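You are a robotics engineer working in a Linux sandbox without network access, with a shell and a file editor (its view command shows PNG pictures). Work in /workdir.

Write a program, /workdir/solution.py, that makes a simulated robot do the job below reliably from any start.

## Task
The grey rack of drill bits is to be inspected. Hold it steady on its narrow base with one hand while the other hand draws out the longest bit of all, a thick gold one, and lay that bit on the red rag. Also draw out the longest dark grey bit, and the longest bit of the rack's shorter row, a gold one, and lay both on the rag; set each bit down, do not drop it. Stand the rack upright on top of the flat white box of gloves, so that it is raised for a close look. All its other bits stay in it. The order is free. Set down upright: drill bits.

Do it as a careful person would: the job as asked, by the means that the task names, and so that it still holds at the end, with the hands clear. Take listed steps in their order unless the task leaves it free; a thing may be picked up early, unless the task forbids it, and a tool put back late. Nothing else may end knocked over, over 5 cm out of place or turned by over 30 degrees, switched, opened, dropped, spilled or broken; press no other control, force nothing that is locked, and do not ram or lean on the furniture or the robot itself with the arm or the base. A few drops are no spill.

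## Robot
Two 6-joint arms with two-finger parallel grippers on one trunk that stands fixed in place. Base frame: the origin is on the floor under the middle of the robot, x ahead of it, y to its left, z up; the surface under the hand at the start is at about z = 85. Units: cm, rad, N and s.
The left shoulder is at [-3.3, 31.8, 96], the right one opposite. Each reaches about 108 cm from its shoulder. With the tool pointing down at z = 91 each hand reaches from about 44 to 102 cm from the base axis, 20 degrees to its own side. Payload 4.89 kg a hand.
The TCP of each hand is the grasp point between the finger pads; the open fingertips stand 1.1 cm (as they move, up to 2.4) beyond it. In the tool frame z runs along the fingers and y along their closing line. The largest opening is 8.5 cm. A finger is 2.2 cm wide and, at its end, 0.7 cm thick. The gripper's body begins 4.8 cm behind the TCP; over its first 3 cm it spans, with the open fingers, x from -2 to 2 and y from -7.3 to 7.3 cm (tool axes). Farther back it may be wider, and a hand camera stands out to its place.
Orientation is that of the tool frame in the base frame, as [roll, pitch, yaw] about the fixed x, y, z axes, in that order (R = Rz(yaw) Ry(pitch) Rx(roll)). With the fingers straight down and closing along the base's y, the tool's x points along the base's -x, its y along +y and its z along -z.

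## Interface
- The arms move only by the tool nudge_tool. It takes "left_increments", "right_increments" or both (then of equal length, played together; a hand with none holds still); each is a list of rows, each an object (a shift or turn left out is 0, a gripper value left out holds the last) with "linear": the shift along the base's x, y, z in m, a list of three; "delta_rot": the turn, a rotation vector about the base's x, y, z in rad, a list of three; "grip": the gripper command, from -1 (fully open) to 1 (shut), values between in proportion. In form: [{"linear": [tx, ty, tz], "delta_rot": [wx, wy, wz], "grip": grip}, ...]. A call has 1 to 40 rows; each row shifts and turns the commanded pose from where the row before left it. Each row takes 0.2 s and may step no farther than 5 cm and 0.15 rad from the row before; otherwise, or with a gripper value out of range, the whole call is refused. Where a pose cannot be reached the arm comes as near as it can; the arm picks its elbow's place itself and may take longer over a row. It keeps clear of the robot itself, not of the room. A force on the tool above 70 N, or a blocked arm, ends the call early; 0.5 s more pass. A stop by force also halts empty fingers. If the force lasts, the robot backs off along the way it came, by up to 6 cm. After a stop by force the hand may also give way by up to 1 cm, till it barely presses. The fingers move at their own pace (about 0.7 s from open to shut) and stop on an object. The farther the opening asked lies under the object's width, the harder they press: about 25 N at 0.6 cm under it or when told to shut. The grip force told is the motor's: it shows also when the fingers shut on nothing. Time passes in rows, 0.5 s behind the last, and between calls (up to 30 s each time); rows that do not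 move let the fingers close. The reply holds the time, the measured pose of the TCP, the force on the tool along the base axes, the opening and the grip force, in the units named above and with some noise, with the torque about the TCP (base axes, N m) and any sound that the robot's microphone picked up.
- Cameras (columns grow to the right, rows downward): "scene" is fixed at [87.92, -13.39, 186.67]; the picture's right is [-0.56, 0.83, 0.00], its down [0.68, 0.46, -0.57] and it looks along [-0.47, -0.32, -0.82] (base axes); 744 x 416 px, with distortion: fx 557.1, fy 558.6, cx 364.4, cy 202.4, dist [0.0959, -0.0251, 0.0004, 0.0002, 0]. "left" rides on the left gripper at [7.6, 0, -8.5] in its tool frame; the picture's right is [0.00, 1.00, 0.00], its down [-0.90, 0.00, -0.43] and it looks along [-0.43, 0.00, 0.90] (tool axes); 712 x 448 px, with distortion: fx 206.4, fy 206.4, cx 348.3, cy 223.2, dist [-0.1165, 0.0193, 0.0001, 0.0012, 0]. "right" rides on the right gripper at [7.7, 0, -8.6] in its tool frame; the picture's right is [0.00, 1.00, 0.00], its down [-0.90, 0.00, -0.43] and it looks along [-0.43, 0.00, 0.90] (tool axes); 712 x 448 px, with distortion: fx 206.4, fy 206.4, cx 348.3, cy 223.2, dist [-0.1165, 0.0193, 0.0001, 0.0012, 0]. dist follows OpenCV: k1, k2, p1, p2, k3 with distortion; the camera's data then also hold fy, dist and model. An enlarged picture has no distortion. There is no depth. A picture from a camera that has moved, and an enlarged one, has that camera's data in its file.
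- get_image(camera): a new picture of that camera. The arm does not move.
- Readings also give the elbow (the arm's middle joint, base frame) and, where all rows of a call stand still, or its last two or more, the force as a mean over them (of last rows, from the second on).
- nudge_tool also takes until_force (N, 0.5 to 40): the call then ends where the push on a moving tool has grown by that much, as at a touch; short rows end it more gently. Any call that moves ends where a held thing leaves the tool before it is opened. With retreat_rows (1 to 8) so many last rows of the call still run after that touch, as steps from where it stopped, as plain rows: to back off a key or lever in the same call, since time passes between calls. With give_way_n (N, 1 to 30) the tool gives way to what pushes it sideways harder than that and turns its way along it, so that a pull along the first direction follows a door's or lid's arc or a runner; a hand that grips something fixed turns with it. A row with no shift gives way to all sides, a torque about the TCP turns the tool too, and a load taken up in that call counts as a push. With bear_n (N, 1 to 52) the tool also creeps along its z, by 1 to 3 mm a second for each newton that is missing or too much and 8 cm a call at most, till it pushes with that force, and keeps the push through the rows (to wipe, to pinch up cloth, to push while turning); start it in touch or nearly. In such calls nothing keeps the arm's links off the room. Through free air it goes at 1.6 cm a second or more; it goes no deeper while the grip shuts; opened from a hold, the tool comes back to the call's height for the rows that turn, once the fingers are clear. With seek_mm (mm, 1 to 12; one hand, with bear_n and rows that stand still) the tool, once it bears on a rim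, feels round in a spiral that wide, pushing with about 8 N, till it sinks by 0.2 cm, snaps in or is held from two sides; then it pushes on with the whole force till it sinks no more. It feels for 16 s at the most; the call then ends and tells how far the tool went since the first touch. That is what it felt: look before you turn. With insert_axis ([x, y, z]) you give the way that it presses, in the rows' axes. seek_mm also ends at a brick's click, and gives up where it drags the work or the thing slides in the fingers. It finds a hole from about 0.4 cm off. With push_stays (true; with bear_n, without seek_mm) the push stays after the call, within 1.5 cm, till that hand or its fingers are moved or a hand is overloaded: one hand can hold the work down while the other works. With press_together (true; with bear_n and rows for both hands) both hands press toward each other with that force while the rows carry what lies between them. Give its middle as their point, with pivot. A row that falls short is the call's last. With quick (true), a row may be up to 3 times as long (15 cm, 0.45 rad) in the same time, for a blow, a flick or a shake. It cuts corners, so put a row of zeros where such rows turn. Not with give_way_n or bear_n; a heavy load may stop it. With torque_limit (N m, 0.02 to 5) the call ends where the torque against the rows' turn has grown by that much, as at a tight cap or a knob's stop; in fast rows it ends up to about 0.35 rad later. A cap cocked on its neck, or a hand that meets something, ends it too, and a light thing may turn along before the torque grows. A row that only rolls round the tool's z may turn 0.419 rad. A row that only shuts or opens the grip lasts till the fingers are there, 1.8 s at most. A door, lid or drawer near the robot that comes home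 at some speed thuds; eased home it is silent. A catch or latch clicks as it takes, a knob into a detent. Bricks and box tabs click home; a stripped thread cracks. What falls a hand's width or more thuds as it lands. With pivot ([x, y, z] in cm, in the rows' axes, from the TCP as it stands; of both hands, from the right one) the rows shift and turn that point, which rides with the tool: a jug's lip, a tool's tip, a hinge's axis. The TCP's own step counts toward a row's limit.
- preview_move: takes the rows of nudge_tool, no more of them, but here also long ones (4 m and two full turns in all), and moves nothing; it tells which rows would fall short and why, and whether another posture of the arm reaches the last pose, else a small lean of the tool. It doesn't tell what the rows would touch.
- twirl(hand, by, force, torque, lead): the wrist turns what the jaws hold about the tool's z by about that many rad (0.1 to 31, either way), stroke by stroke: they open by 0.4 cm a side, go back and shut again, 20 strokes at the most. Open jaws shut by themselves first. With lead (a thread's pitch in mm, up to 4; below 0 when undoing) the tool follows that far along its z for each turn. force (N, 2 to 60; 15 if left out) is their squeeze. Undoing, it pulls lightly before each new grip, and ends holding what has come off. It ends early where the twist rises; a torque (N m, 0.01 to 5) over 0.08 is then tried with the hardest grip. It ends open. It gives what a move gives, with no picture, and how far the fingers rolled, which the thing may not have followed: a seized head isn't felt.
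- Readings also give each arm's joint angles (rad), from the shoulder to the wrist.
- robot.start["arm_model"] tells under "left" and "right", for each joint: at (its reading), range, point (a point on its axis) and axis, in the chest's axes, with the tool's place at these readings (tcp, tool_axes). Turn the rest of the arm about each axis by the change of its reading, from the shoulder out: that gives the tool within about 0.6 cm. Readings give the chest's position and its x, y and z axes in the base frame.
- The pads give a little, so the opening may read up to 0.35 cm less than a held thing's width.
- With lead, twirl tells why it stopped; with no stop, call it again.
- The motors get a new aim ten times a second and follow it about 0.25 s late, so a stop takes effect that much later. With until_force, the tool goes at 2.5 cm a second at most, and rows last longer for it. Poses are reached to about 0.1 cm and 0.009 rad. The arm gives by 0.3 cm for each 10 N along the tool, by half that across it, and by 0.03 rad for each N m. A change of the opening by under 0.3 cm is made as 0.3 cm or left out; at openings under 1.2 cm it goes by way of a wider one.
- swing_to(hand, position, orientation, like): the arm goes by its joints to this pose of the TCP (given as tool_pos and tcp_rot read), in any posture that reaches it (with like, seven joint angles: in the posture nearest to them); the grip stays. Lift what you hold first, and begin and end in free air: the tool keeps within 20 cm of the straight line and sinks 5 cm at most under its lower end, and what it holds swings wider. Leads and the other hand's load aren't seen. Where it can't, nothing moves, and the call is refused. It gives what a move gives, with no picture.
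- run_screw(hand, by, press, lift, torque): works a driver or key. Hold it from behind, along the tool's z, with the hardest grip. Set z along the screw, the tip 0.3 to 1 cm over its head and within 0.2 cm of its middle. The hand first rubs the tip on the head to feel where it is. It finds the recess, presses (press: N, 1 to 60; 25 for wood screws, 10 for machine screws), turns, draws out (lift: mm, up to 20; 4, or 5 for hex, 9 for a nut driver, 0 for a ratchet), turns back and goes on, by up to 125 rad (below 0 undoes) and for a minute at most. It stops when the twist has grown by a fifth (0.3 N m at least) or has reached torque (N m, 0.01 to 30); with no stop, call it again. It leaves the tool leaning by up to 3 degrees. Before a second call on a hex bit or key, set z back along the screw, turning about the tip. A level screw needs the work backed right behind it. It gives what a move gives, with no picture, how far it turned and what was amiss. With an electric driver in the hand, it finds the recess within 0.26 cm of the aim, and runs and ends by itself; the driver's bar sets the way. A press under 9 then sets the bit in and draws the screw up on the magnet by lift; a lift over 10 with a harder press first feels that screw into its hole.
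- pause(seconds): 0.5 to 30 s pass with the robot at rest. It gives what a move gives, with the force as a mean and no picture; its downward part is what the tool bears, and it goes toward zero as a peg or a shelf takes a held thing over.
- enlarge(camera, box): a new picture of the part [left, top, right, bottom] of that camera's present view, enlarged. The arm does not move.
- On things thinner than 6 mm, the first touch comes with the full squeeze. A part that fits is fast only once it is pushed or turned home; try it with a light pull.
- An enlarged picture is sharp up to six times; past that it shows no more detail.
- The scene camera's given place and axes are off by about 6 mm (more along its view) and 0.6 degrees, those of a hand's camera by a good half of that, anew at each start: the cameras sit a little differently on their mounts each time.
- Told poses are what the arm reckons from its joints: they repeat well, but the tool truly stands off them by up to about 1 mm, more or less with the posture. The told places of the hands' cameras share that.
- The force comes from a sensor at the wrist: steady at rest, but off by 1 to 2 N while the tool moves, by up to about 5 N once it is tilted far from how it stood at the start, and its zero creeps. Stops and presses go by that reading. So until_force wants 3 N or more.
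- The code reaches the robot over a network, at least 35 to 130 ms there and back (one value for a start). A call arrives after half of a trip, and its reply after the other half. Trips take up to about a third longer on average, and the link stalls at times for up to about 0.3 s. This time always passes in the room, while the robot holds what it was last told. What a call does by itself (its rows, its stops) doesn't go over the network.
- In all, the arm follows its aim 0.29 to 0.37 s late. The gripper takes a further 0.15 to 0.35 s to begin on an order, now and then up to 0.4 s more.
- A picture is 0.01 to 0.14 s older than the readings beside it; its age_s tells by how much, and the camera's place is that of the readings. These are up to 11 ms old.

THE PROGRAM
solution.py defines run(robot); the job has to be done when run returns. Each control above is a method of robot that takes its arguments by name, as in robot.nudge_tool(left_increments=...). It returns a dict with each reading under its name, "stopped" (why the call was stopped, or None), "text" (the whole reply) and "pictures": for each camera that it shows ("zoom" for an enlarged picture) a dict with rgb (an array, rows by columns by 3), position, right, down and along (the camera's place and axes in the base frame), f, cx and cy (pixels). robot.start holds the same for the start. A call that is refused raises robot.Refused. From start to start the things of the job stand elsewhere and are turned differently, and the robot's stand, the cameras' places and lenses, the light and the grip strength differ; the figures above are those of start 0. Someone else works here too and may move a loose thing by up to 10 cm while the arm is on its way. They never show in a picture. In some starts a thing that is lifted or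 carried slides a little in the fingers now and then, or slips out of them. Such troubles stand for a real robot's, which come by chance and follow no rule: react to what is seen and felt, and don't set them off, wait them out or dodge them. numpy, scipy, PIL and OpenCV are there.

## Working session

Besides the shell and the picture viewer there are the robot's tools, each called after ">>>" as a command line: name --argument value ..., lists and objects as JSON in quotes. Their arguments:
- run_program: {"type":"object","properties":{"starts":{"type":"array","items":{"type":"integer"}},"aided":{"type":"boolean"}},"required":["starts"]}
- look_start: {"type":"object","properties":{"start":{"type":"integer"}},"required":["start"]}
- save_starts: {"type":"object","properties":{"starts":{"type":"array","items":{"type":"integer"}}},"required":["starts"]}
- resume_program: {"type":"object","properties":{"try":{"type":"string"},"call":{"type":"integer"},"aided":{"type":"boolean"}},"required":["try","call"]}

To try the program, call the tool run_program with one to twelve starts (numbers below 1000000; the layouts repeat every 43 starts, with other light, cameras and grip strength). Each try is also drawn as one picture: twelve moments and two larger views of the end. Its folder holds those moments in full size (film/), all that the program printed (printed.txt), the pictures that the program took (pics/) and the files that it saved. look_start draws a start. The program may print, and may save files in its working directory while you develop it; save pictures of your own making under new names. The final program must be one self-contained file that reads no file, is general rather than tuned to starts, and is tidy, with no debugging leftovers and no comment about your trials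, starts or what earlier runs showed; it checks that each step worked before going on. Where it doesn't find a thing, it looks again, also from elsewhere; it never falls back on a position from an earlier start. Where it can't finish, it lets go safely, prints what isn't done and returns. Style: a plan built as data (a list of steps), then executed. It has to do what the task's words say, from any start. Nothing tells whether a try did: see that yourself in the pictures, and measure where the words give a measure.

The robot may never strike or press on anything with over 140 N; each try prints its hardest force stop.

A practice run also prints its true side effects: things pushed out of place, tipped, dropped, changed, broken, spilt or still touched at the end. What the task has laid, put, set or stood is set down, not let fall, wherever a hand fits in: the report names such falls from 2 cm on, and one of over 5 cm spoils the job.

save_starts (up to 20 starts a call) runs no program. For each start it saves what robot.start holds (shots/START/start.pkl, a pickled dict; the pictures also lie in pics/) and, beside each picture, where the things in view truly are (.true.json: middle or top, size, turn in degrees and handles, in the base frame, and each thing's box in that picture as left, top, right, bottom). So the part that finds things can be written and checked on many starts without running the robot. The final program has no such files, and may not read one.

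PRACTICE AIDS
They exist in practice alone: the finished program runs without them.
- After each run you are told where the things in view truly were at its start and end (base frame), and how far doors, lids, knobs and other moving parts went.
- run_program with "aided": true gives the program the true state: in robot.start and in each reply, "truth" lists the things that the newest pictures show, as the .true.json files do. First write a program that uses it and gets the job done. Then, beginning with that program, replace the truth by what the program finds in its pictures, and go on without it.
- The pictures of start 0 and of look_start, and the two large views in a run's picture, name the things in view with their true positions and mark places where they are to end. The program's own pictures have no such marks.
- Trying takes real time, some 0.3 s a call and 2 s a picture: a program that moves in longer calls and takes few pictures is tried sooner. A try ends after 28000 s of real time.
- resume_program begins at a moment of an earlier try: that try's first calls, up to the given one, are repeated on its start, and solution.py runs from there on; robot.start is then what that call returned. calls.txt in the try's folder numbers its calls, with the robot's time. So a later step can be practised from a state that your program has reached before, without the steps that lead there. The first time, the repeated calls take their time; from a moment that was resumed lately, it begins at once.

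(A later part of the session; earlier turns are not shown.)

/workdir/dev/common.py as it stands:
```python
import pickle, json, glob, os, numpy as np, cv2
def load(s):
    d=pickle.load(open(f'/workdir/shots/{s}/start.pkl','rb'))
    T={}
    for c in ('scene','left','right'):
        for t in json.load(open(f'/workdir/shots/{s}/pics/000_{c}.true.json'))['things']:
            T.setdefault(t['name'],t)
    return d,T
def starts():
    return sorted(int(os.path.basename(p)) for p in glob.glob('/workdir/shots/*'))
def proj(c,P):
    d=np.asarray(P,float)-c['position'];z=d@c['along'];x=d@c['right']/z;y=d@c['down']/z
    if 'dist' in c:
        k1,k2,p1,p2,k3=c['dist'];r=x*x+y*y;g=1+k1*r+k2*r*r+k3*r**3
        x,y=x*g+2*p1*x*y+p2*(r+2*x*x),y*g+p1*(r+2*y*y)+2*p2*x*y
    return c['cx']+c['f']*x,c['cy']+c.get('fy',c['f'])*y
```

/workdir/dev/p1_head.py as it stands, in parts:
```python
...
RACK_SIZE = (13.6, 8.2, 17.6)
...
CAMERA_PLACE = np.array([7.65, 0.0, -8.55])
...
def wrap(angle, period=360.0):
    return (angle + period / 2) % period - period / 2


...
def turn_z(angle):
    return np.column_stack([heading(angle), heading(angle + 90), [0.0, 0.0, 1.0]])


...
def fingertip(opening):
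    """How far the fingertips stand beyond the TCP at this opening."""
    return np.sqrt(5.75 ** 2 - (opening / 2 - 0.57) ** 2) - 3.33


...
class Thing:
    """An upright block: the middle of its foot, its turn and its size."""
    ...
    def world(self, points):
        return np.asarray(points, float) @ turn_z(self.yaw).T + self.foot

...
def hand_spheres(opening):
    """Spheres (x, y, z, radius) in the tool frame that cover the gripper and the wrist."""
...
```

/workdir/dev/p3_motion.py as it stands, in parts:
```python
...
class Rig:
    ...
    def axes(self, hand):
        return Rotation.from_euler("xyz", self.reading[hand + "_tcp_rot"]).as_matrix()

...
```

>>> run_program --starts '[0]' --aided true

```text
start 0: the program ran to its end; ended at 244 s after 146 calls; force stops 0; side effects: none; picture: runs/008_start0/film.png
truly, at the start (base frame, cm): drill index middle [44.9, -43.7, 93.2], turned 17.0 degrees; 10 mm drill bit middle [40.3, -45.7, 95.7], turned 101.0 degrees; shop rag middle [48.3, -19.2, 85.1], its own corners [[39.4, -11.0, 85.1], [40.0, -27.7, 85.2], [56.7, -27.2, 85.1], [56.1, -10.5, 85.2]], 100% lying open; 9.5 mm drill bit middle [41.6, -45.2, 95.5], turned 138.0 degrees; 6.8 mm drill bit middle [40.7, -47.8, 93.6], turned 17.0 degrees; box of nitrile gloves middle [53.7, -92.2, 88.3], turned 77.0 degrees; 9 mm drill bit middle [43.0, -44.8, 95.3], turned 175.0 degrees; 8.7 mm drill bit middle [44.2, -44.4, 95.1], turned -148.0 degrees; 8.5 mm drill bit middle [45.5, -44.1, 95.1], turned -111.0 degrees; 8 mm drill bit middle [46.7, -43.7, 94.8], turned -74.0 degrees; 7.5 mm drill bit middle [47.9, -43.3, 94.6], turned -37.0 degrees; 6.4 mm drill bit middle [42.9, -47.2, 93.5], turned 91.0 degrees; 6 mm drill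 bit middle [43.9, -46.9, 93.3], turned 128.0 degrees; 5.8 mm drill bit middle [44.9, -46.6, 93.2], turned 165.0 degrees; 7.2 mm drill bit middle [49.1, -43.0, 94.5], turned 0.0 degrees; 5.5 mm drill bit middle [45.8, -46.3, 93.1], turned -158.0 degrees
truly, at the end (base frame, cm): drill index middle [53.6, -92.1, 99.8], turned -103.0 degrees; 10 mm drill bit middle [48.3, -19.2, 85.6], turned 150.0 degrees; shop rag middle [48.3, -19.2, 85.1], its own corners [[39.4, -11.0, 85.1], [40.0, -27.7, 85.2], [56.7, -27.2, 85.1], [56.1, -10.5, 85.2]], 100% lying open; 9.5 mm drill bit middle [51.3, -21.0, 85.5], turned 150.0 degrees; 6.8 mm drill bit middle [45.3, -17.4, 85.4], turned -30.0 degrees; box of nitrile gloves middle [53.7, -92.2, 88.3], turned 77.0 degrees; 8.7 mm drill bit middle [53.3, -91.2, 101.7], turned 92.0 degrees; 8.5 mm drill bit middle [53.0, -92.5, 101.6], turned 129.0 degrees; 9 mm drill bit middle [53.6, -89.9, 101.8], turned 55.0 degrees; 8 mm drill bit middle [52.7, -93.7, 101.4], turned 166.0 degrees; 7.5 mm drill bit middle [52.4, -94.9, 101.2], turned -157.0 degrees; 7.2 mm drill bit middle [52.2, -96.1, 101.1], turned -120.0 degrees; 7 mm drill bit middle [51.9, -97.2, 101.0], turned -83.0 degrees; 5.8 mm drill bit middle [51.2, -90.7, 99.8], turned 45.0 degrees; 6.4 mm drill bit middle [51.6, -88.6, 100.0], turned -29.0 degrees; 6 mm drill bit middle [51.4, -89.7, 99.8], turned 8.0 degrees
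truly, parts that move: receiver switch slides from 0 (shut) to 10 (open) mm: 0 at the start, 0 to 0 on the way, 0 at the end; tester button slides from 0 (shut) to 3 (open) mm: -0 at the start, -0 to -0 on the way, -0 at the end; servo arm turns from -50 (shut) to 50 (open) degrees: -0 at the start, -0 to -0 on the way, -0 at the end
```

```bash
cd /workdir/runs/008_start0; sed -e "s/'size': [^]]*\], //; s/stopped in row.*got/TOUCH/; s/'name': //; s/ None$//" log.txt | tr -s ' ' | cut -c1-170 | tail -n +13
```

```text
41.7 TOUCH [-0.02 -0.01 0.04 0.26 0.29] [ 0. -0.4 -9.8]
42.9 move right [ 49. -39.2 100.69 120.26 90.29] err [ 0. 0. 0.13 -0.46 -0.17] F [0.4, -0.7, -6.5] T [0.34, -0.24, 0.02] 1.49
42.9 {'drill index', 'centre': [46.3, -41.3, 93.3], 'yaw': -60.0, 'tilt': 1, 'foot_top_z': [85.0, 101.7]}
46.1 move right [ 48.98 -39.19 106.71 119.81 90.11] err [-0.05 0.05 0.01 0. -0. ] F [0.1, -0.3, -0.9] T [0.05, 0.01, 0.0] 2.75
46.1 {'drill index', 'centre': [46.2, -41.3, 93.2], 'yaw': -60.0, 'tilt': 0, 'foot_top_z': [85.0, 101.5]}
46.1 Thing(x=46.3, y=-41.2, z=85, yaw=-60, size=(13.6, 8.2, 17.6))
49.0 move right [ 48.92 -39.13 109. 119.81 90. ] err [-0.01 -0.01 0.04 0. 0. ] F [0.4, 0.0, -0.8] T [0.0, 0.05, -0.01] 8.53
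52.1 move right [ 51.85 -50.59 109. 120. 33. ] err [ 0.05 -0.03 0. 0.09 0.11] F [0.0, -0.1, 1.9] T [-0.25, -0.16, -0.06] 8.53
54.2 move right [ 51.85 -50.59 95.61 120. 33. ] err [0.01 0.03 0.01 0.09 0.11] F [0.3, 0.0, 2.6] T [-0.31, -0.18, -0.01] 8.53
58.9 None [ 0.08 0.03 0.01 0.12 -0.01]
62.0 block [ 0.5 -0.7 2.3] [-0.22, -0.11, -0.26] 7.75
62.0 {'drill index', 'centre': [46.3, -41.2, 93.2], 'yaw': -60.0, 'tilt': 0, 'foot_top_z': [85.0, 101.5]}
66.5 None [-0.01 0.02 0.05 0.19 -0.01]
69.6 [-1.4 -0.3 2.5] [-0.39, -0.53, -0.27] 8.15
69.6 {'drill index', 'centre': [46.2, -41.2, 93.3], 'yaw': -60.0, 'tilt': 0, 'foot_top_z': [85.0, 101.5]}
69.6 no view 160 55
73.6 move left [ 45.23 -35.81 111.18 100. 124.4 ] err [ 0.01 0.03 0.04 0.03 -0.31] F [0.7, 0.8, 0.7] T [-0.02, 0.03, -0.05] 8.53
73.6 no view 40 55
73.6 no view 0 70
73.6 no view 230 75
78.5 move left [ 38.77 -30.91 109. 126. 168. ] err [-0.02 0.05 0.04 -0.31 0.21] F [1.6, 0.6, 0.7] T [0.06, -0.01, -0.14] 2.0
80.2 move left [ 38.77 -30.91 102.52 126. 168. ] err [-0.03 -0.04 -0.08 0.16 0.21] F [1.5, 0.5, 1.0] T [0.08, 0.02, -0.11] 2.0
85.5 None [ 0.01 0.12 -0.01 0.14 -0.42] [1.6 1.1 0.3]
88.2 gripped [1.3 1.1 0.1] 0.97
90.5 move left [ 42.22 -35.66 103.27 126. 168. ] err [ 0.01 -0.08 0.02 -0.2 0.09] F [1.7, 1.0, -0.2] T [0.05, 0.03, -0.18] 0.92
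92.6 move left [ 42.22 -35.66 105.27 126. 168. ] err [-0.06 0.03 -0.01 -0.2 0.32] F [1.7, 0.7, -0.4] T [0.01, -0.01, -0.17] 0.92
94.9 move left [ 42.22 -35.66 107.27 126. 168. ] err [ 0.02 -0. -0. 0.31 -0.19] F [1.7, 1.7, -0.3] T [-0.01, 0.0, -0.25] 0.92
96.1 [ 1.8 1.1 -0.3]
96.1 {'10 mm drill bit', 'centre': [43.3, -37.2, 101.7], 'yaw': 17.0, 'tilt': 1, 'foot_top_z': [94.8, 108.6]}
96.1 {'drill index', 'centre': [46.2, -41.3, 93.2], 'yaw': -60.0, 'tilt': 0, 'foot_top_z': [85.0, 101.5]}
98.3 move left [ 38.77 -30.91 108.52 126. 168. ] err [ 0.04 0.03 0.05 -0.19 -0.07] F [1.1, 1.0, 0.0] T [0.03, 0.02, -0.14] 0.92
104.6 move left [ 51.09 -14.37 90.76 240. 78. ] err [-0.01 -0.01 0.08 0.27 0.31] F [0.5, 0.5, 0.0] T [-0.03, 0.03, -0.02] 0.92
104.6 {'10 mm drill bit', 'centre': [48.3, -19.1, 88.9], 'yaw': 150.0, 'tilt': 91, 'foot_top_z': [88.2, 89.6]}
109.7 TOUCH [-0.02 -0.04 -0.02 0.19 -0.2 ] [0. 0.6 1.4]
109.7 {'10 mm drill bit', 'centre': [48.3, -19.2, 85.8], 'yaw': 151.0, 'tilt': 91, 'foot_top_z': [85.1, 86.6]}
110.9 move left [ 51.08 -14.41 87.84 240.19 77.8 ] err [ 0. -0.01 -0.02 0. 0. ] F [-0.2, 0.3, -0.1] T [-0.02, -0.06, 0.0] 0.92
112.2 {'10 mm drill bit', 'centre': [48.3, -19.2, 85.6], 'yaw': 150.0, 'tilt': 90, 'foot_top_z': [84.9, 86.2]}
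114.3 move left [ 51.09 -14.42 92.83 239.69 77.8 ] err [-0.05 0.03 0. 0. 0. ] F [-0.1, 0.8, 0.8] T [-0.11, -0.04, 0.0] 1.97
114.3 {'10 mm drill bit', 'centre': [48.3, -19.2, 85.6], 'yaw': 150.0, 'tilt': 90, 'foot_top_z': [84.9, 86.2]}
120.8 move left [ 39.49 -32.16 102.32 126. 168. ] err [ 0.02 -0.05 -0.07 0.1 0.1 ] F [1.2, 0.9, 0.9] T [0.07, 0.02, -0.13] 1.97
126.1 None [-0.03 0.02 0.06 -0.1 -0.02] [0.9 1.4 0.9]
128.6 gripped [1.2 1.5 1.6] 0.89
130.9 move left [ 42.94 -36.9 103.07 126. 168. ] err [ 0.07 0.03 0.08 -0.1 -0.02] F [2.0, 0.7, -0.1] T [0.01, 0.03, -0.21] 0.89
133.0 move left [ 42.94 -36.9 105.07 126. 168. ] err [ 0.01 -0.02 -0.04 -0.15 -0.02] F [1.8, 0.2, -0.1] T [0.04, -0.01, -0.14] 0.89
135.3 move left [ 42.94 -36.9 107.07 126. 168. ] err [-0.02 0. -0. 0.22 -0.07] F [1.5, 0.9, -0.2] T [0.01, -0.02, -0.16] 0.89
136.4 [ 1.3 0.7 -0.2]
136.4 {'9.5 mm drill bit', 'centre': [44.0, -38.4, 101.5], 'yaw': 61.0, 'tilt': 0, 'foot_top_z': [94.8, 108.2]}
136.4 {'drill index', 'centre': [46.2, -41.3, 93.2], 'yaw': -60.0, 'tilt': 0, 'foot_top_z': [85.0, 101.5]}
138.7 move left [ 39.49 -32.16 108.32 126. 168. ] err [-0.04 0.01 0.06 0.18 -0.08] F [1.1, 0.9, 0.4] T [0.08, 0.01, -0.1] 0.89
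144.9 move left [ 54.03 -16.07 90.76 240. 78. ] err [-0.01 -0.07 0.08 0.07 -0.2 ] F [-0.3, 0.3, 0.2] T [0.01, -0.1, 0.01] 0.89
144.9 {'9.5 mm drill bit', 'centre': [51.2, -20.9, 88.9], 'yaw': 150.0, 'tilt': 90, 'foot_top_z': [88.3, 89.6]}
150.1 TOUCH [-0.03 -0.11 -0.03 -0.05 -0.09] [-0.2 0.4 1. ]
150.1 {'9.5 mm drill bit', 'centre': [51.2, -20.9, 85.8], 'yaw': 150.0, 'tilt': 90, 'foot_top_z': [85.2, 86.5]}
151.3 move left [ 53.99 -16.18 87.83 239.95 77.91] err [0.01 0.01 0. 0.01 0.29] F [0.4, 0.2, 0.1] T [0.01, 0.01, -0.01] 0.89
152.6 {'9.5 mm drill bit', 'centre': [51.3, -21.0, 85.5], 'yaw': 150.0, 'tilt': 90, 'foot_top_z': [84.9, 86.2]}
154.8 move left [ 54.01 -16.18 92.83 239.96 78.2 ] err [-0.02 0.02 -0.02 -0.03 -0.29] F [-0.2, 0.0, 0.1] T [0.0, -0.05, -0.01] 2.0
154.8 {'9.5 mm drill bit', 'centre': [51.3, -21.0, 85.5], 'yaw': 150.0, 'tilt': 90, 'foot_top_z': [84.9, 86.2]}
161.9 move left [ 36.96 -32.12 100.07 126. 160. ] err [0.01 0.01 0.12 0.05 0.3 ] F [1.2, 0.8, 0.6] T [-0.01, 0.01, -0.11] 1.67
167.4 None [ 0.06 -0.04 -0.06 -0.08 0.19] [1.2 0.6 0.5]
169.9 gripped [0.6 0.8 0.4] 0.68
172.2 move left [ 40.27 -36.68 100.01 126. 160. ] err [ 0.04 -0.04 -0.05 0. 0.19] F [1.2, 0.5, 0.2] T [0.0, 0.0, -0.09] 0.68
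174.5 move left [ 40.27 -36.68 102.01 126. 160. ] err [ 0.01 0.03 0.04 -0.07 0.19] F [1.0, 0.3, -0.1] T [-0.01, -0.02, -0.08] 0.68
176.8 move left [ 40.27 -36.68 104.01 126. 160. ] err [-0.04 -0.06 -0.07 0.06 -0.38] F [0.9, 0.7, -0.3] T [-0.06, -0.06, -0.07] 0.68
177.9 [ 1.7 0.7 -0.5]
177.9 {'6.8 mm drill bit', 'centre': [41.2, -38.2, 99.6], 'yaw': -60.0, 'tilt': 0, 'foot_top_z': [94.1, 105.1]}
177.9 {'drill index', 'centre': [46.3, -41.3, 93.2], 'yaw': -60.0, 'tilt': 0, 'foot_top_z': [85.0, 101.5]}
180.1 move left [ 36.96 -32.12 106.07 126. 160. ] err [ 0.01 0.02 0.06 -0.18 0.02] F [1.6, 0.4, 0.5] T [0.04, 0.03, -0.14] 0.68
186.4 move left [ 47.56 -13.68 90.69 240. 70. ] err [-0.06 0.12 -0.04 0.12 0. ] F [-0.4, 0.6, 1.2] T [0.0, -0.13, 0.06] 0.68
186.4 {'6.8 mm drill bit', 'centre': [45.3, -17.3, 88.8], 'yaw': -27.0, 'tilt': 90, 'foot_top_z': [88.4, 89.2]}
191.2 TOUCH [-0.1 -0.02 0.1 0.12 0. ] [0. 1.1 1.6]
191.2 {'6.8 mm drill bit', 'centre': [45.3, -17.4, 86.0], 'yaw': -27.0, 'tilt': 90, 'foot_top_z': [85.6, 86.4]}
192.4 move left [ 47.46 -13.7 87.89 240.12 70. ] err [ 0.02 -0.02 0. 0. 0. ] F [-0.2, 1.3, 0.9] T [-0.12, -0.11, 0.05] 0.68
193.7 {'6.8 mm drill bit', 'centre': [45.3, -17.4, 85.4], 'yaw': -30.0, 'tilt': 90, 'foot_top_z': [85.0, 85.9]}
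195.8 move left [ 47.46 -13.71 92.89 240.11 70.18] err [-0.01 0.01 -0.01 0. 0. ] F [1.0, 0.9, 1.5] T [-0.07, 0.04, -0.02] 1.67
195.8 {'6.8 mm drill bit', 'centre': [45.3, -17.4, 85.4], 'yaw': -30.0, 'tilt': 90, 'foot_top_z': [85.0, 85.9]}
199.0 move left [ 55.08 -19.2 103.74 180. 84.4 ] err [ 0.06 0. -0.01 0.18 0.27] F [-0.7, 0.0, 0.7] T [-0.04, -0.11, -0.01] 1.67
202.0 move left [ 42. 5. 118. 180. 90.] err [ 0. 0.01 -0.02 -0.09 -0.4 ] F [0.2, 0.1, 0.6] T [-0.05, 0.04, 0.0] 1.67
205.6 move right [ 51.64 -50.71 92.01 120. 33. ] err [ 0.01 0.06 0.01 0.15 -0.07] F [-0.4, -0.4, 2.2] T [-0.24, -0.2, -0.13] 8.53
205.6 {'drill index', 'centre': [46.3, -41.3, 93.2], 'yaw': -60.0, 'tilt': 0, 'foot_top_z': [85.0, 101.5]}
209.5 move right [ 60.48 -92.2 117.34 180. 84.4 ] err [ 0. -0.05 0.01 -0.17 0.1 ] F [0.2, 0.1, 0.0] T [-0.01, 0.04, 0.0] 8.53
215.4 move right [ 49. -39.28 106.8 120. 90. ] err [0.05 0.04 0.05 0.09 0.11] F [0.2, -0.6, -0.2] T [0.09, 0.02, 0.0] 2.67
219.7 None [ 0.03 0.08 0.01 0.09 -0.11]
222.3 [-1.3 -1.3 0.2] 1.49
225.4 move right [ 49. -39.28 108.9 120. 90. ] err [ 0.05 -0.02 -0.02 0.09 0. ] F [-0.4, 0.1, -8.5] T [0.2, -0.27, -0.01] 1.49
232.1 move right [ 57.05 -92.56 108.9 77. 90. ] err [ 0.09 0.01 -0.06 -0.17 0.11] F [0.3, -0.1, -8.4] T [0.02, -0.3, 0.0] 1.49
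235.8 TOUCH [ 0.07 0.04 0.01 -0.17 0. ] [ 0.1 0.6 -6.3]
235.8 {'drill index', 'centre': [53.7, -92.2, 99.9], 'yaw': -103.0, 'tilt': 1, 'foot_top_z': [91.6, 108.2]}
239.3 move right [ 57.09 -92.52 115.42 76.83 90. ] err [-0.01 0.03 -0.03 -0. -0.29] F [-0.1, -0.5, -1.0] T [0.08, -0.02, -0.01] 2.75
239.3 {'drill index', 'centre': [53.6, -92.1, 99.8], 'yaw': -103.0, 'tilt': 0, 'foot_top_z': [91.6, 108.1]}
243.8 move right [ 49.1 -92.1 121.95 180. 114.4 ] err [-0.08 -0.02 0.02 0.02 0.29] F [-0.5, -0.6, -2.1] T [0.09, -0.2, 0.0] 2.75
```

View /workdir/runs/008_start0/film.png

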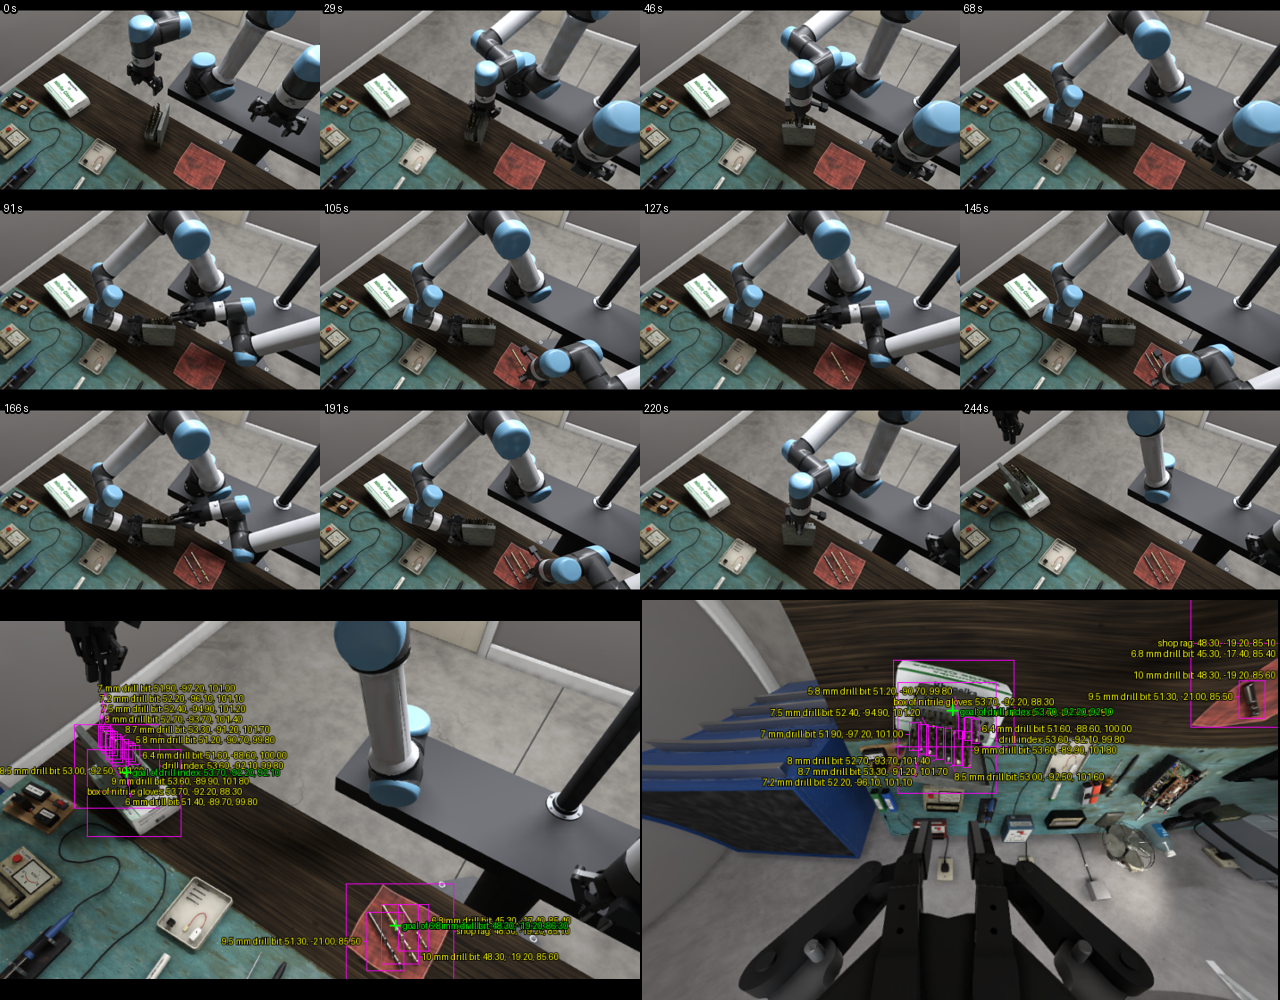

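```bash
cd /workdir/dev; cat >> common.py <<'E'
def run_shots(run):
    """the hand pictures of a run, with what was logged beside them"""
    D=glob.glob(f'/workdir/runs/{run}*')[0]; log=json.load(open(D+'/log.json')); out=[]
    files=[f for f in sorted(glob.glob(D+'/pics/*.png')) if not os.path.basename(f).startswith('000')]
    i=0
    for e in log:
        while i<len(files):
            c=json.load(open(files[i][:-3]+'json')); i+=1
            if np.abs(np.array(c['position'])-e['pos']).max()<0.011:
                c={k:np.array(v) if isinstance(v,list) else v for k,v in c.items()}
                c['rgb']=cv2.imread(files[i-1])[...,::-1].copy(); out.append(dict(e,pic=c,file=files[i-1])); break
    return out
def montage(ims,cols,path,size=None,gamma=0.75):
    size=size or ims[0].shape[1::-1]
    ims=[cv2.resize((255*(i/255.)**gamma).astype('u1'),size,interpolation=cv2.INTER_AREA) for i in ims]
    ims+=[0*ims[0]]*(-len(ims)%cols)
    cv2.imwrite(path,np.vstack([np.hstack(ims[i:i+cols]) for i in range(0,len(ims),cols)])[...,::-1])
E
python3 -c "
from common import *
S=run_shots('008');print([(i,s['tag']) for i,s in enumerate(S)])
montage([S[i]['pic']['rgb'] for i in (0,2,3,6,8,9,10,11,12,21,23,24)],3,'out/z.png',(600,378))"
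```

```text
[(0, 'survey'), (1, 'survey'), (2, 'rack'), (3, 'rack'), (4, 'rack'), (5, 'hover'), (6, 'prehold'), (7, 'hold'), (8, 'rack'), (9, 'prebit'), (10, 'atbit'), (11, 'drawn'), (12, 'over'), (13, 'prebit'), (14, 'atbit'), (15, 'drawn'), (16, 'over'), (17, 'prebit'), (18, 'atbit'), (19, 'drawn'), (20, 'over'), (21, 'rag'), (22, 'box'), (23, 'overbox'), (24, 'end')]
```

View /workdir/dev/out/z.png

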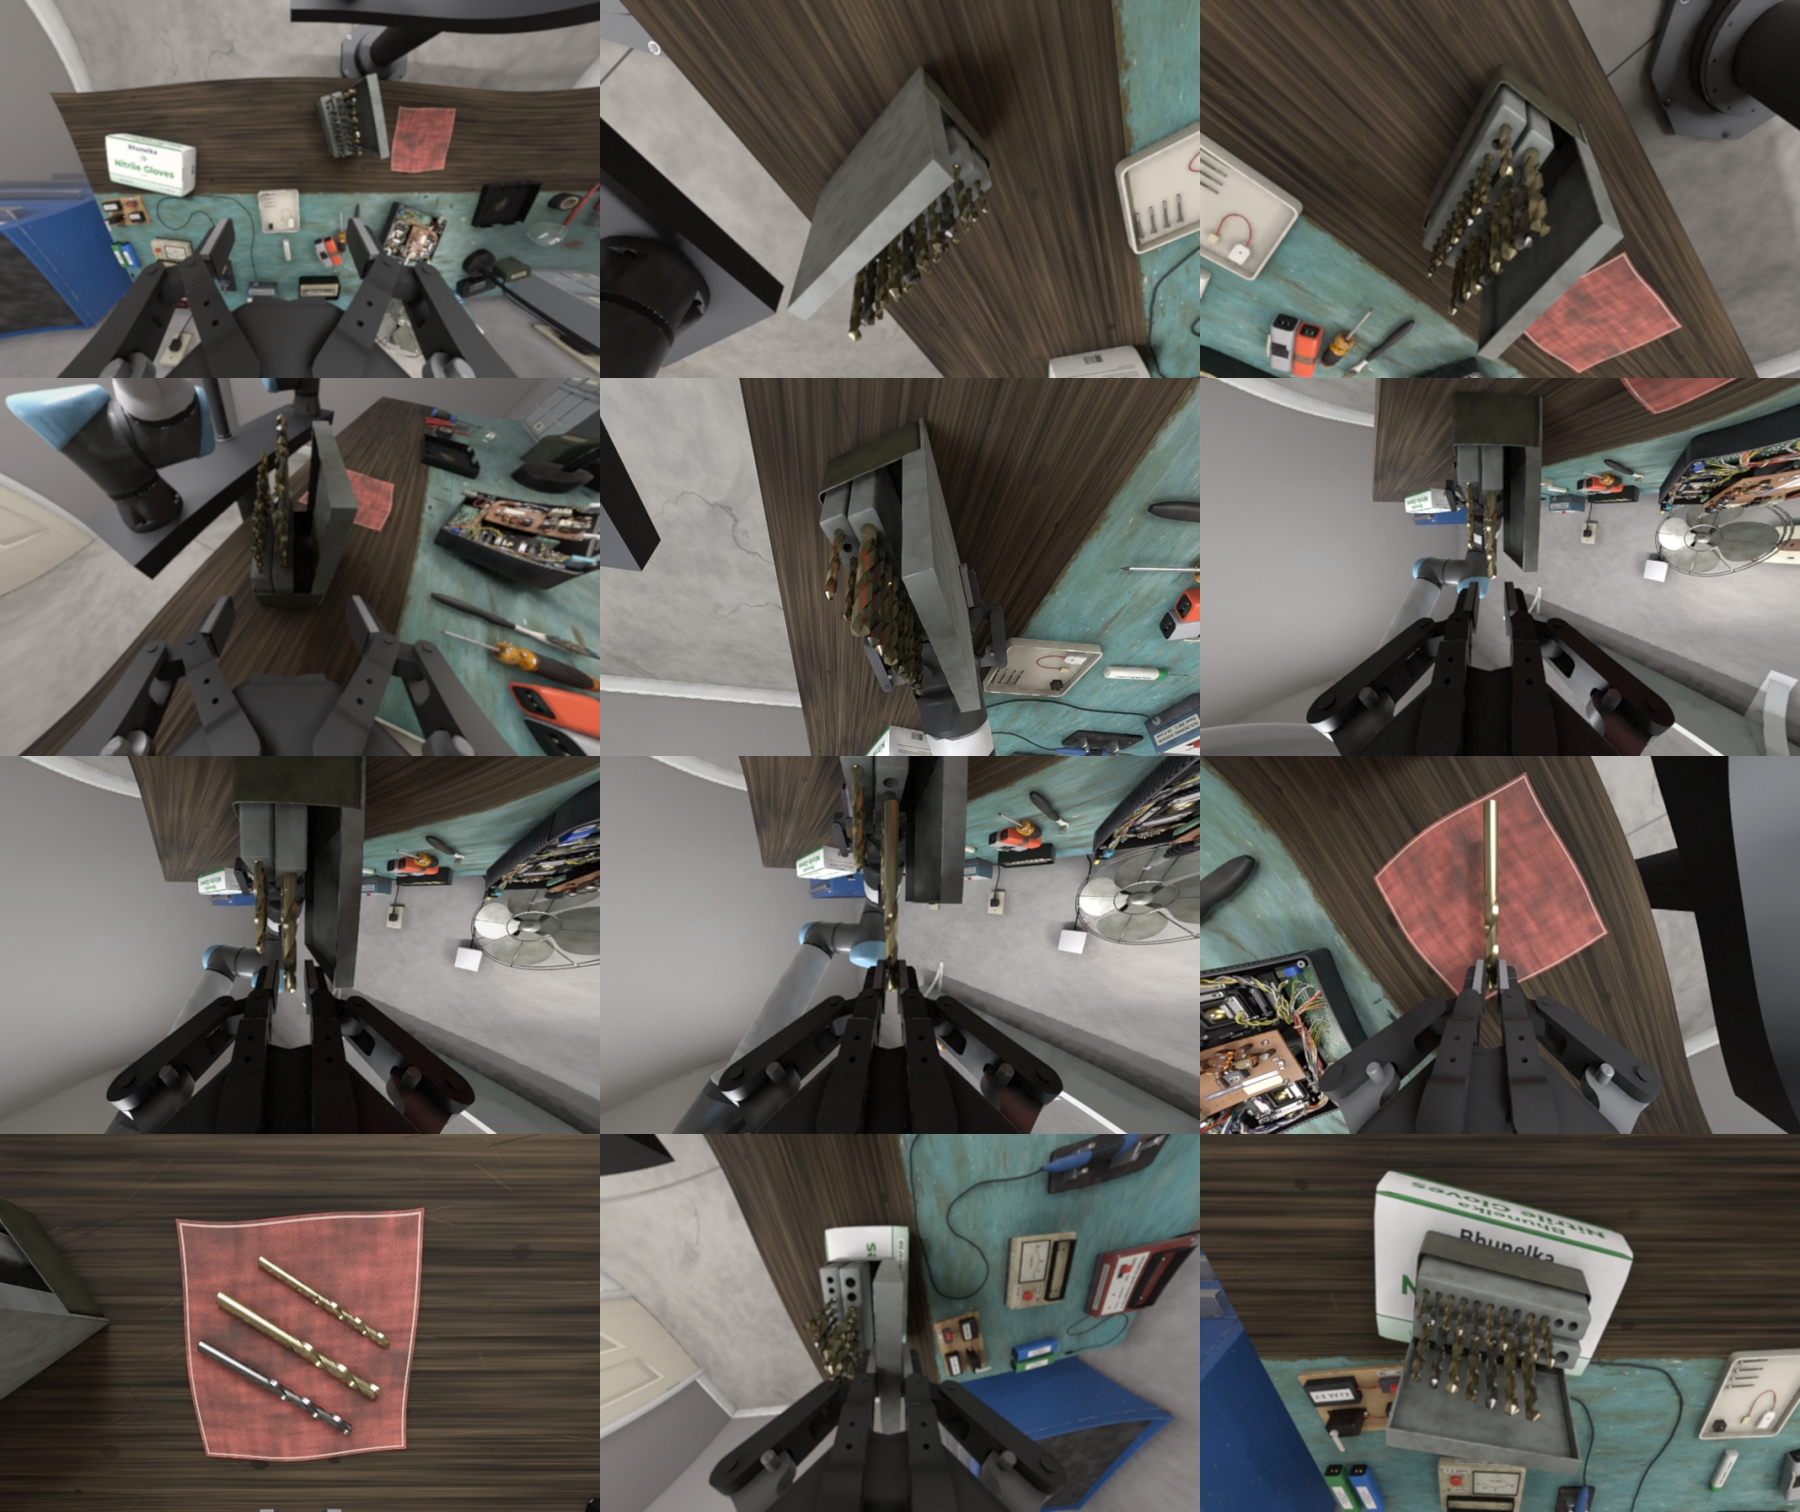

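```bash
cd /workdir/dev; cat > p2_see.py <<'E'


# ---------------------------------------------------------------- seeing

class Shot:
    """A picture from a hand's camera, with the hand's pose at the time."""

    def __init__(self, picture, position, axes, opening):
        self.picture, self.position, self.axes, self.opening = picture, position, axes, opening
        self.origin = np.array(picture["position"])
        self.frame = np.column_stack([picture["right"], picture["down"], picture["along"]])
        self.rgb = cv2.GaussianBlur(picture["rgb"].astype(np.float32), (0, 0), 0.8)
        red, green, blue = np.log(cv2.GaussianBlur(self.rgb, (0, 0), 0.8) + 2).transpose(2, 0, 1)
        self.tone = np.dstack([red - green, blue - green, green])

    def pixels(self, points, mount):
        """Where points fall in the picture; mount is the camera's shift and turn off its told place."""
        local = ((points - self.origin) @ self.frame - mount[:3]) @ Rotation.from_rotvec(mount[3:]).as_matrix()
        depth = np.maximum(local[..., 2], 0.3)
        x, y = np.clip(local[..., 0] / depth, -9, 9), np.clip(local[..., 1] / depth, -9, 9)
        k1, k2, p1, p2, k3 = self.picture.get("dist", np.zeros(5))
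        r = x * x + y * y
        gain = 1 + r * (k1 + r * (k2 + r * k3))
        u = x * gain + 2 * p1 * x * y + p2 * (r + 2 * x * x)
        v = y * gain + 2 * p2 * x * y + p1 * (r + 2 * y * y)
        f = self.picture["f"]
        return np.stack([self.picture["cx"] + f * u, self.picture["cy"] + self.picture.get("fy", f) * v], -1)

    def open_view(self, mount):
        """The part of the picture that the hand's own fingers leave free."""
        mask = np.ones(self.rgb.shape[:2], np.uint8)
        angles = np.linspace(0, 2 * np.pi, 12, endpoint=False)
        for *centre, radius in hand_spheres(self.opening):
            if centre[2] > -8.5:
                ray = centre - CAMERA_PLACE
                u = np.cross(ray, [0, 1, 0])
                v = np.cross(ray, u)
                ring = np.outer(np.cos(angles), u / np.linalg.norm(u)) + np.outer(np.sin(angles), v / np.linalg.norm(v))
                outline = self.pixels(self.position + (centre + (radius + 0.35) * ring) @ self.axes.T, mount)
                cv2.fillConvexPoly(mask, cv2.convexHull(np.clip(outline, -5000, 5000).astype(np.int32)), 0)
        return mask.astype(np.float32)


def lookup(image, pixels):
    """The image's values at the pixels; zero outside it."""
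    flat = pixels.reshape(-1, 2).astype(np.float32)
    padded = np.resize(flat, (len(flat) // 1024 + 1, 1024, 2))
    values = cv2.remap(image, padded, None, cv2.INTER_LINEAR)
    return values.reshape((-1,) + image.shape[2:])[:len(flat)].reshape(pixels.shape[:-1] + image.shape[2:])


class Shape:
    """Points along the edges of a few boxes, each given as (low corner, high corner)."""

    def __init__(self, boxes, screens=(), spacing=0.7):
        self.solids = np.array(list(boxes) + list(screens), float)
        points, tangents, normals, owners = [], [], [], []
        for index, (low, high) in enumerate(self.solids[:len(boxes)]):
            for axis, sa, sb in product(range(3), (-1, 1), (-1, 1)):
                along, a, b = np.roll(np.eye(3), -axis, 0)
                length = high[axis] - low[axis]
                count = max(int(length / spacing), 1)
                middle = (low + high) / 2 + (sa * a + sb * b) * (high - low) / 2
                for share in (np.arange(count) + 0.5) / count - 0.5:
                    points.append(middle + share * 0.9 * length * along)
                    tangents.append(along)
                    normals.append([sa * a, sb * b])
                    owners.append(index)
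        self.points, self.tangents = np.array(points), np.array(tangents)
        self.normals, self.owners = np.array(normals), np.array(owners)

    def visible(self, eye):
        """Which edge points an eye, given in the shape's frame, can see."""
        rays = eye - self.points
        facing = np.einsum("nij,nj->ni", self.normals, rays).max(1) > 0
        bounds = (self.solids[:, :, None] - self.points) / np.where(np.abs(rays) < 1e-6, 1e-6, rays)
        enter, leave = bounds.min(1).max(-1), bounds.max(1).min(-1)
        hidden = (leave > np.maximum(enter, 0.003)) & (np.arange(len(self.solids))[:, None] != self.owners)
        return facing & ~hidden.any(0)


RACK_SHAPE = Shape(
    [((-6.8, 2.6, 0.0), (6.8, 4.1, 16.5)), ((-6.65, -4.05, 0.0), (6.65, 2.6, 4.7)),
     ((-6.3, -3.65, 3.0), (6.3, -1.75, 7.9)), ((-6.3, -1.5, 3.0), (6.3, 0.5, 8.4))],
    screens=[((-5.6, -1.0, 8.5), (0.9, 0.0, 16.9)), ((0.9, -0.9, 8.5), (5.7, -0.1, 15.5)),
             ((-5.6, -3.05, 8.0), (0.4, -2.35, 13.6)), ((0.4, -2.95, 8.0), (5.9, -2.45, 12.3))])
BOX_SHAPE = Shape([((-10.7, -6.05, 0.0), (10.7, 6.05, 6.6))], spacing=1.0)


def pad_shape(opening):
    tip, side = fingertip(opening), opening / 2
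    pads = [((-1.1, side, tip - 3.5), (1.1, side + 0.7, tip)), ((-1.1, -side - 0.7, tip - 3.5), (1.1, -side, tip))]
    return Shape(pads, spacing=0.25)


def find_edges(shot, mount, points, tangents, reach):
    """The picture's edge nearest to each model point, within reach cm: its pixel, its normal and its strength."""
    pixels = shot.pixels(points, mount)
    along = shot.pixels(points + 0.05 * tangents, mount) - pixels
    along /= np.linalg.norm(along, axis=1, keepdims=True) + 1e-9
    normals = along[:, ::-1] * [1, -1]
    radius = np.maximum(reach * shot.picture["f"] / np.linalg.norm(points - shot.origin, axis=1), 2.0)
    offsets = np.arange(-np.ceil(radius.max(initial=2)) - 2, np.ceil(radius.max(initial=2)) + 3)
    grid = (pixels[:, None, None] + offsets[:, None, None] * normals[:, None, None]
            + np.arange(-3, 4, 1.5)[:, None] * along[:, None, None])
    profile = lookup(shot.rgb, grid).mean(2)
    change = profile[:, 2:] - profile[:, :-2]
    tint = change - change.mean(-1, keepdims=True)
    slope = np.sqrt(change.mean(-1) ** 2 + 4 * (tint ** 2).sum(-1))
    inner, places = slope[:, 1:-1], offsets[2:-2]
    peaks = (inner >= slope[:, :-2]) & (inner > slope[:, 2:]) & (np.abs(places) <= radius[:, None] + 0.5)
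    best = np.argmax(peaks * np.sqrt(inner) * np.exp(-0.5 * (places / radius[:, None]) ** 2), 1)
    rows = np.arange(len(points))
    before, peak, after = slope[rows, best], slope[rows, best + 1], slope[rows, best + 2]
    place = places[best] + 0.5 * (before - after) / np.minimum(before - 2 * peak + after, -1e-6)
    contrast = peaks[rows, best] * peak / (profile[rows, best + 2].mean(-1) + 25)
    return pixels + np.clip(place, -99, 99)[:, None] * normals, normals, np.clip((contrast - 0.04) / 0.1, 0, 1)


class Eye:
    """One hand's camera. It learns how it truly sits on its mount from what it has seen."""

    def __init__(self):
        self.mount = np.zeros(6)
        self.sureness = np.diag(1 / np.array([0.35, 0.35, 0.45, 0.006, 0.006, 0.006]))

    def usable(self, shot, points, free):
        return lookup(cv2.erode(free, np.ones((7, 7)), borderValue=0), shot.pixels(points, self.mount)) > 0.9

    def adjust(self, shots, shape, thing, learn=False, reaches=(0.9, 0.6, 0.35, 0.2), spread=(9.0, 9.0, 90.0)):
        """Fits the thing's place and turn to the pictures' edges. Returns it, and how well each picture bears it out."""
        values = np.r_[thing.x, thing.y, thing.yaw, self.mount]
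        prior, free = values.copy(), [shot.open_view(self.mount) for shot in shots]

        def placed(v):
            return replace(thing, x=v[0], y=v[1], yaw=v[2])

        def misses(v, match):
            shot, points, found, normals, _ = match
            offsets = shot.pixels(placed(v).world(points), v[3:]) - found
            return (offsets * normals).sum(1) / np.maximum(shot.picture["f"] * 0.06 / np.linalg.norm(thing.foot - shot.origin), 0.8)

        def residuals(v):
            edges = [soften(misses(v, match)) * match[-1] * 0.3 for match in matches]
            return np.concatenate(edges + [(v[:3] - prior[:3]) / spread, self.sureness @ (v[3:] - prior[3:])])

        for reach in reaches:
            now, matches = placed(values), []
            for shot, mask in zip(shots, free):
                keep = shape.visible(now.local(shot.origin)) & self.usable(shot, now.world(shape.points), mask)
                tangents = shape.tangents[keep] @ turn_z(now.yaw).T
                matches.append((shot, shape.points[keep], *find_edges(shot, values[3:], now.world(shape.points[keep]), tangents, reach)))
            fit = least_squares(residuals, values, x_scale=[1, 1, 5, 1, 1, 1, 0.03, 0.03, 0.03], max_nfev=12)
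            values = fit.x
        support = [((np.abs(misses(values, match)) < 1.5) * match[-1]).sum() / max(len(match[1]), 25) for match in matches]
        if learn and min(support) > 0.4:
            self.mount = values[3:]
            self.sureness = np.linalg.cholesky(np.linalg.inv(np.linalg.inv(fit.jac.T @ fit.jac)[3:, 3:])).T
        return placed(values), support


def soften(miss):
    """A residual that stops growing for stray edges."""
    return np.sign(miss) * np.sqrt(2 * np.log1p(miss ** 2 / 2))
E
cat > t_see.py <<'E'
from common import *
import sys,time
exec(open('p1_head.py').read()+open('p2_see.py').read())
np.set_printoptions(precision=2,suppress=True,linewidth=170)
BITXY={'10':(-5.036,-.495),'9.5':(-3.6,-.495),'9':(-2.211,-.495),'8.7':(-.864,-.495),'8.5':(.443,-.495),'8':(1.729,-.495),'7.5':(2.969,-.495),'7.2':(4.164,-.495),'7':(5.322,-.495),'6.8':(-5.198,-2.7),'6.4':(-2.987,-2.7),'6':(-1.917,-2.7),'5.8':(-.869,-2.7),'5.5':(.125,-2.7),'5.2':(1.123,-2.7),'5':(2.073,-2.7),'4.8':(3.038,-2.7),'4.5':(3.944,-2.7),'4.2':(4.841,-2.7),'4':(5.695,-2.7)}
def true_rack(things):
    T={t['name']:t for t in things}
    if 'drill index' not in T:return None
    r=T['drill index'];A=[(0,0)];B=[r['centre'][:2]];r0=Thing(*r['centre'][:2],r['foot_top_z'][0],r['yaw'],RACK_SIZE)
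    for n,t in T.items():
        if 'bit' in n and np.hypot(*(r0.local(t['centre'])[:2]-BITXY[n.split()[0]]))<.3 and t['tilt']<2:A.append(BITXY[n.split()[0]]);B.append(t['centre'][:2])
    A=np.c_[A,np.zeros(len(A))]
    f=least_squares(lambda v:np.r_[(Thing(v[0],v[1],0,v[2],0).world(A)[:,:2]-B).ravel()/.03,(v[2]-r['yaw'])/.3],[r0.x,r0.y,r0.yaw])
    return Thing(f.x[0],f.x[1],r0.z,f.x[2],RACK_SIZE)
def mk(e):return Shot(e['pic'],np.array(e['tool']),np.array(e['axes']),e['opening'])
def start_shot(d,h):return Shot(d['pictures'][h],np.array(d[h+'_tool_pos']),Rotation.from_euler('xyz',d[h+'_tcp_rot']).as_matrix(),d[h+'_grip_width'])
def overlay(shot,mount,shape,thing,k=1):
    im=cv2.resize(shot.picture['rgb'],None,fx=k,fy=k,interpolation=cv2.INTER_CUBIC);m=cv2.resize(shot.open_view(mount),im.shape[1::-1])
    im[m<.5]=im[m<.5]//2+np.array([0,0,50],'u1')
    for p in shot.pixels(thing.world(shape.points[shape.visible(thing.local(shot.origin))]),mount):
        if np.abs(p).max()<3000:cv2.circle(im,tuple(((p+.5)*k-.5).round().astype(int).tolist()),1,(255,0,255),-1)
    return im
def err(a,b):return np.r_[b.local(a.foot)[:2],wrap(a.yaw-b.yaw)]
E
python3 - <<'E'
exec(open('t_see.py').read())
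S=run_shots('008');ims=[]
for idx in([2,3,4,5],[8,9]):
    eye=Eye();sh=[mk(S[i]) for i in idx];t=true_rack(S[idx[0]]['truth']);t0=time.time()
    r,sup=eye.adjust(sh,RACK_SHAPE,replace(t,x=t.x+.4,y=t.y-.3,yaw=t.yaw+3),True)
    print(err(r,t),np.array(sup),eye.mount[:3],np.degrees(eye.mount[3:]),time.time()-t0)
    ims+=[overlay(s,eye.mount,RACK_SHAPE,r)[:448] for s in sh]
montage(ims,3,'out/z.png',(640,403))
E
```

```text
[-0.04 -0.13  0.01] [0.63 0.7  0.92 0.79] [ 0.27 -0.19 -0.87] [-0.03  0.18  0.04] 0.203932523727417
[0.25 0.16 0.37] [0.64 0.69] [ 0.38  0.2  -0.77] [-0.26  0.01 -0.3 ] 0.10813570022583008
```

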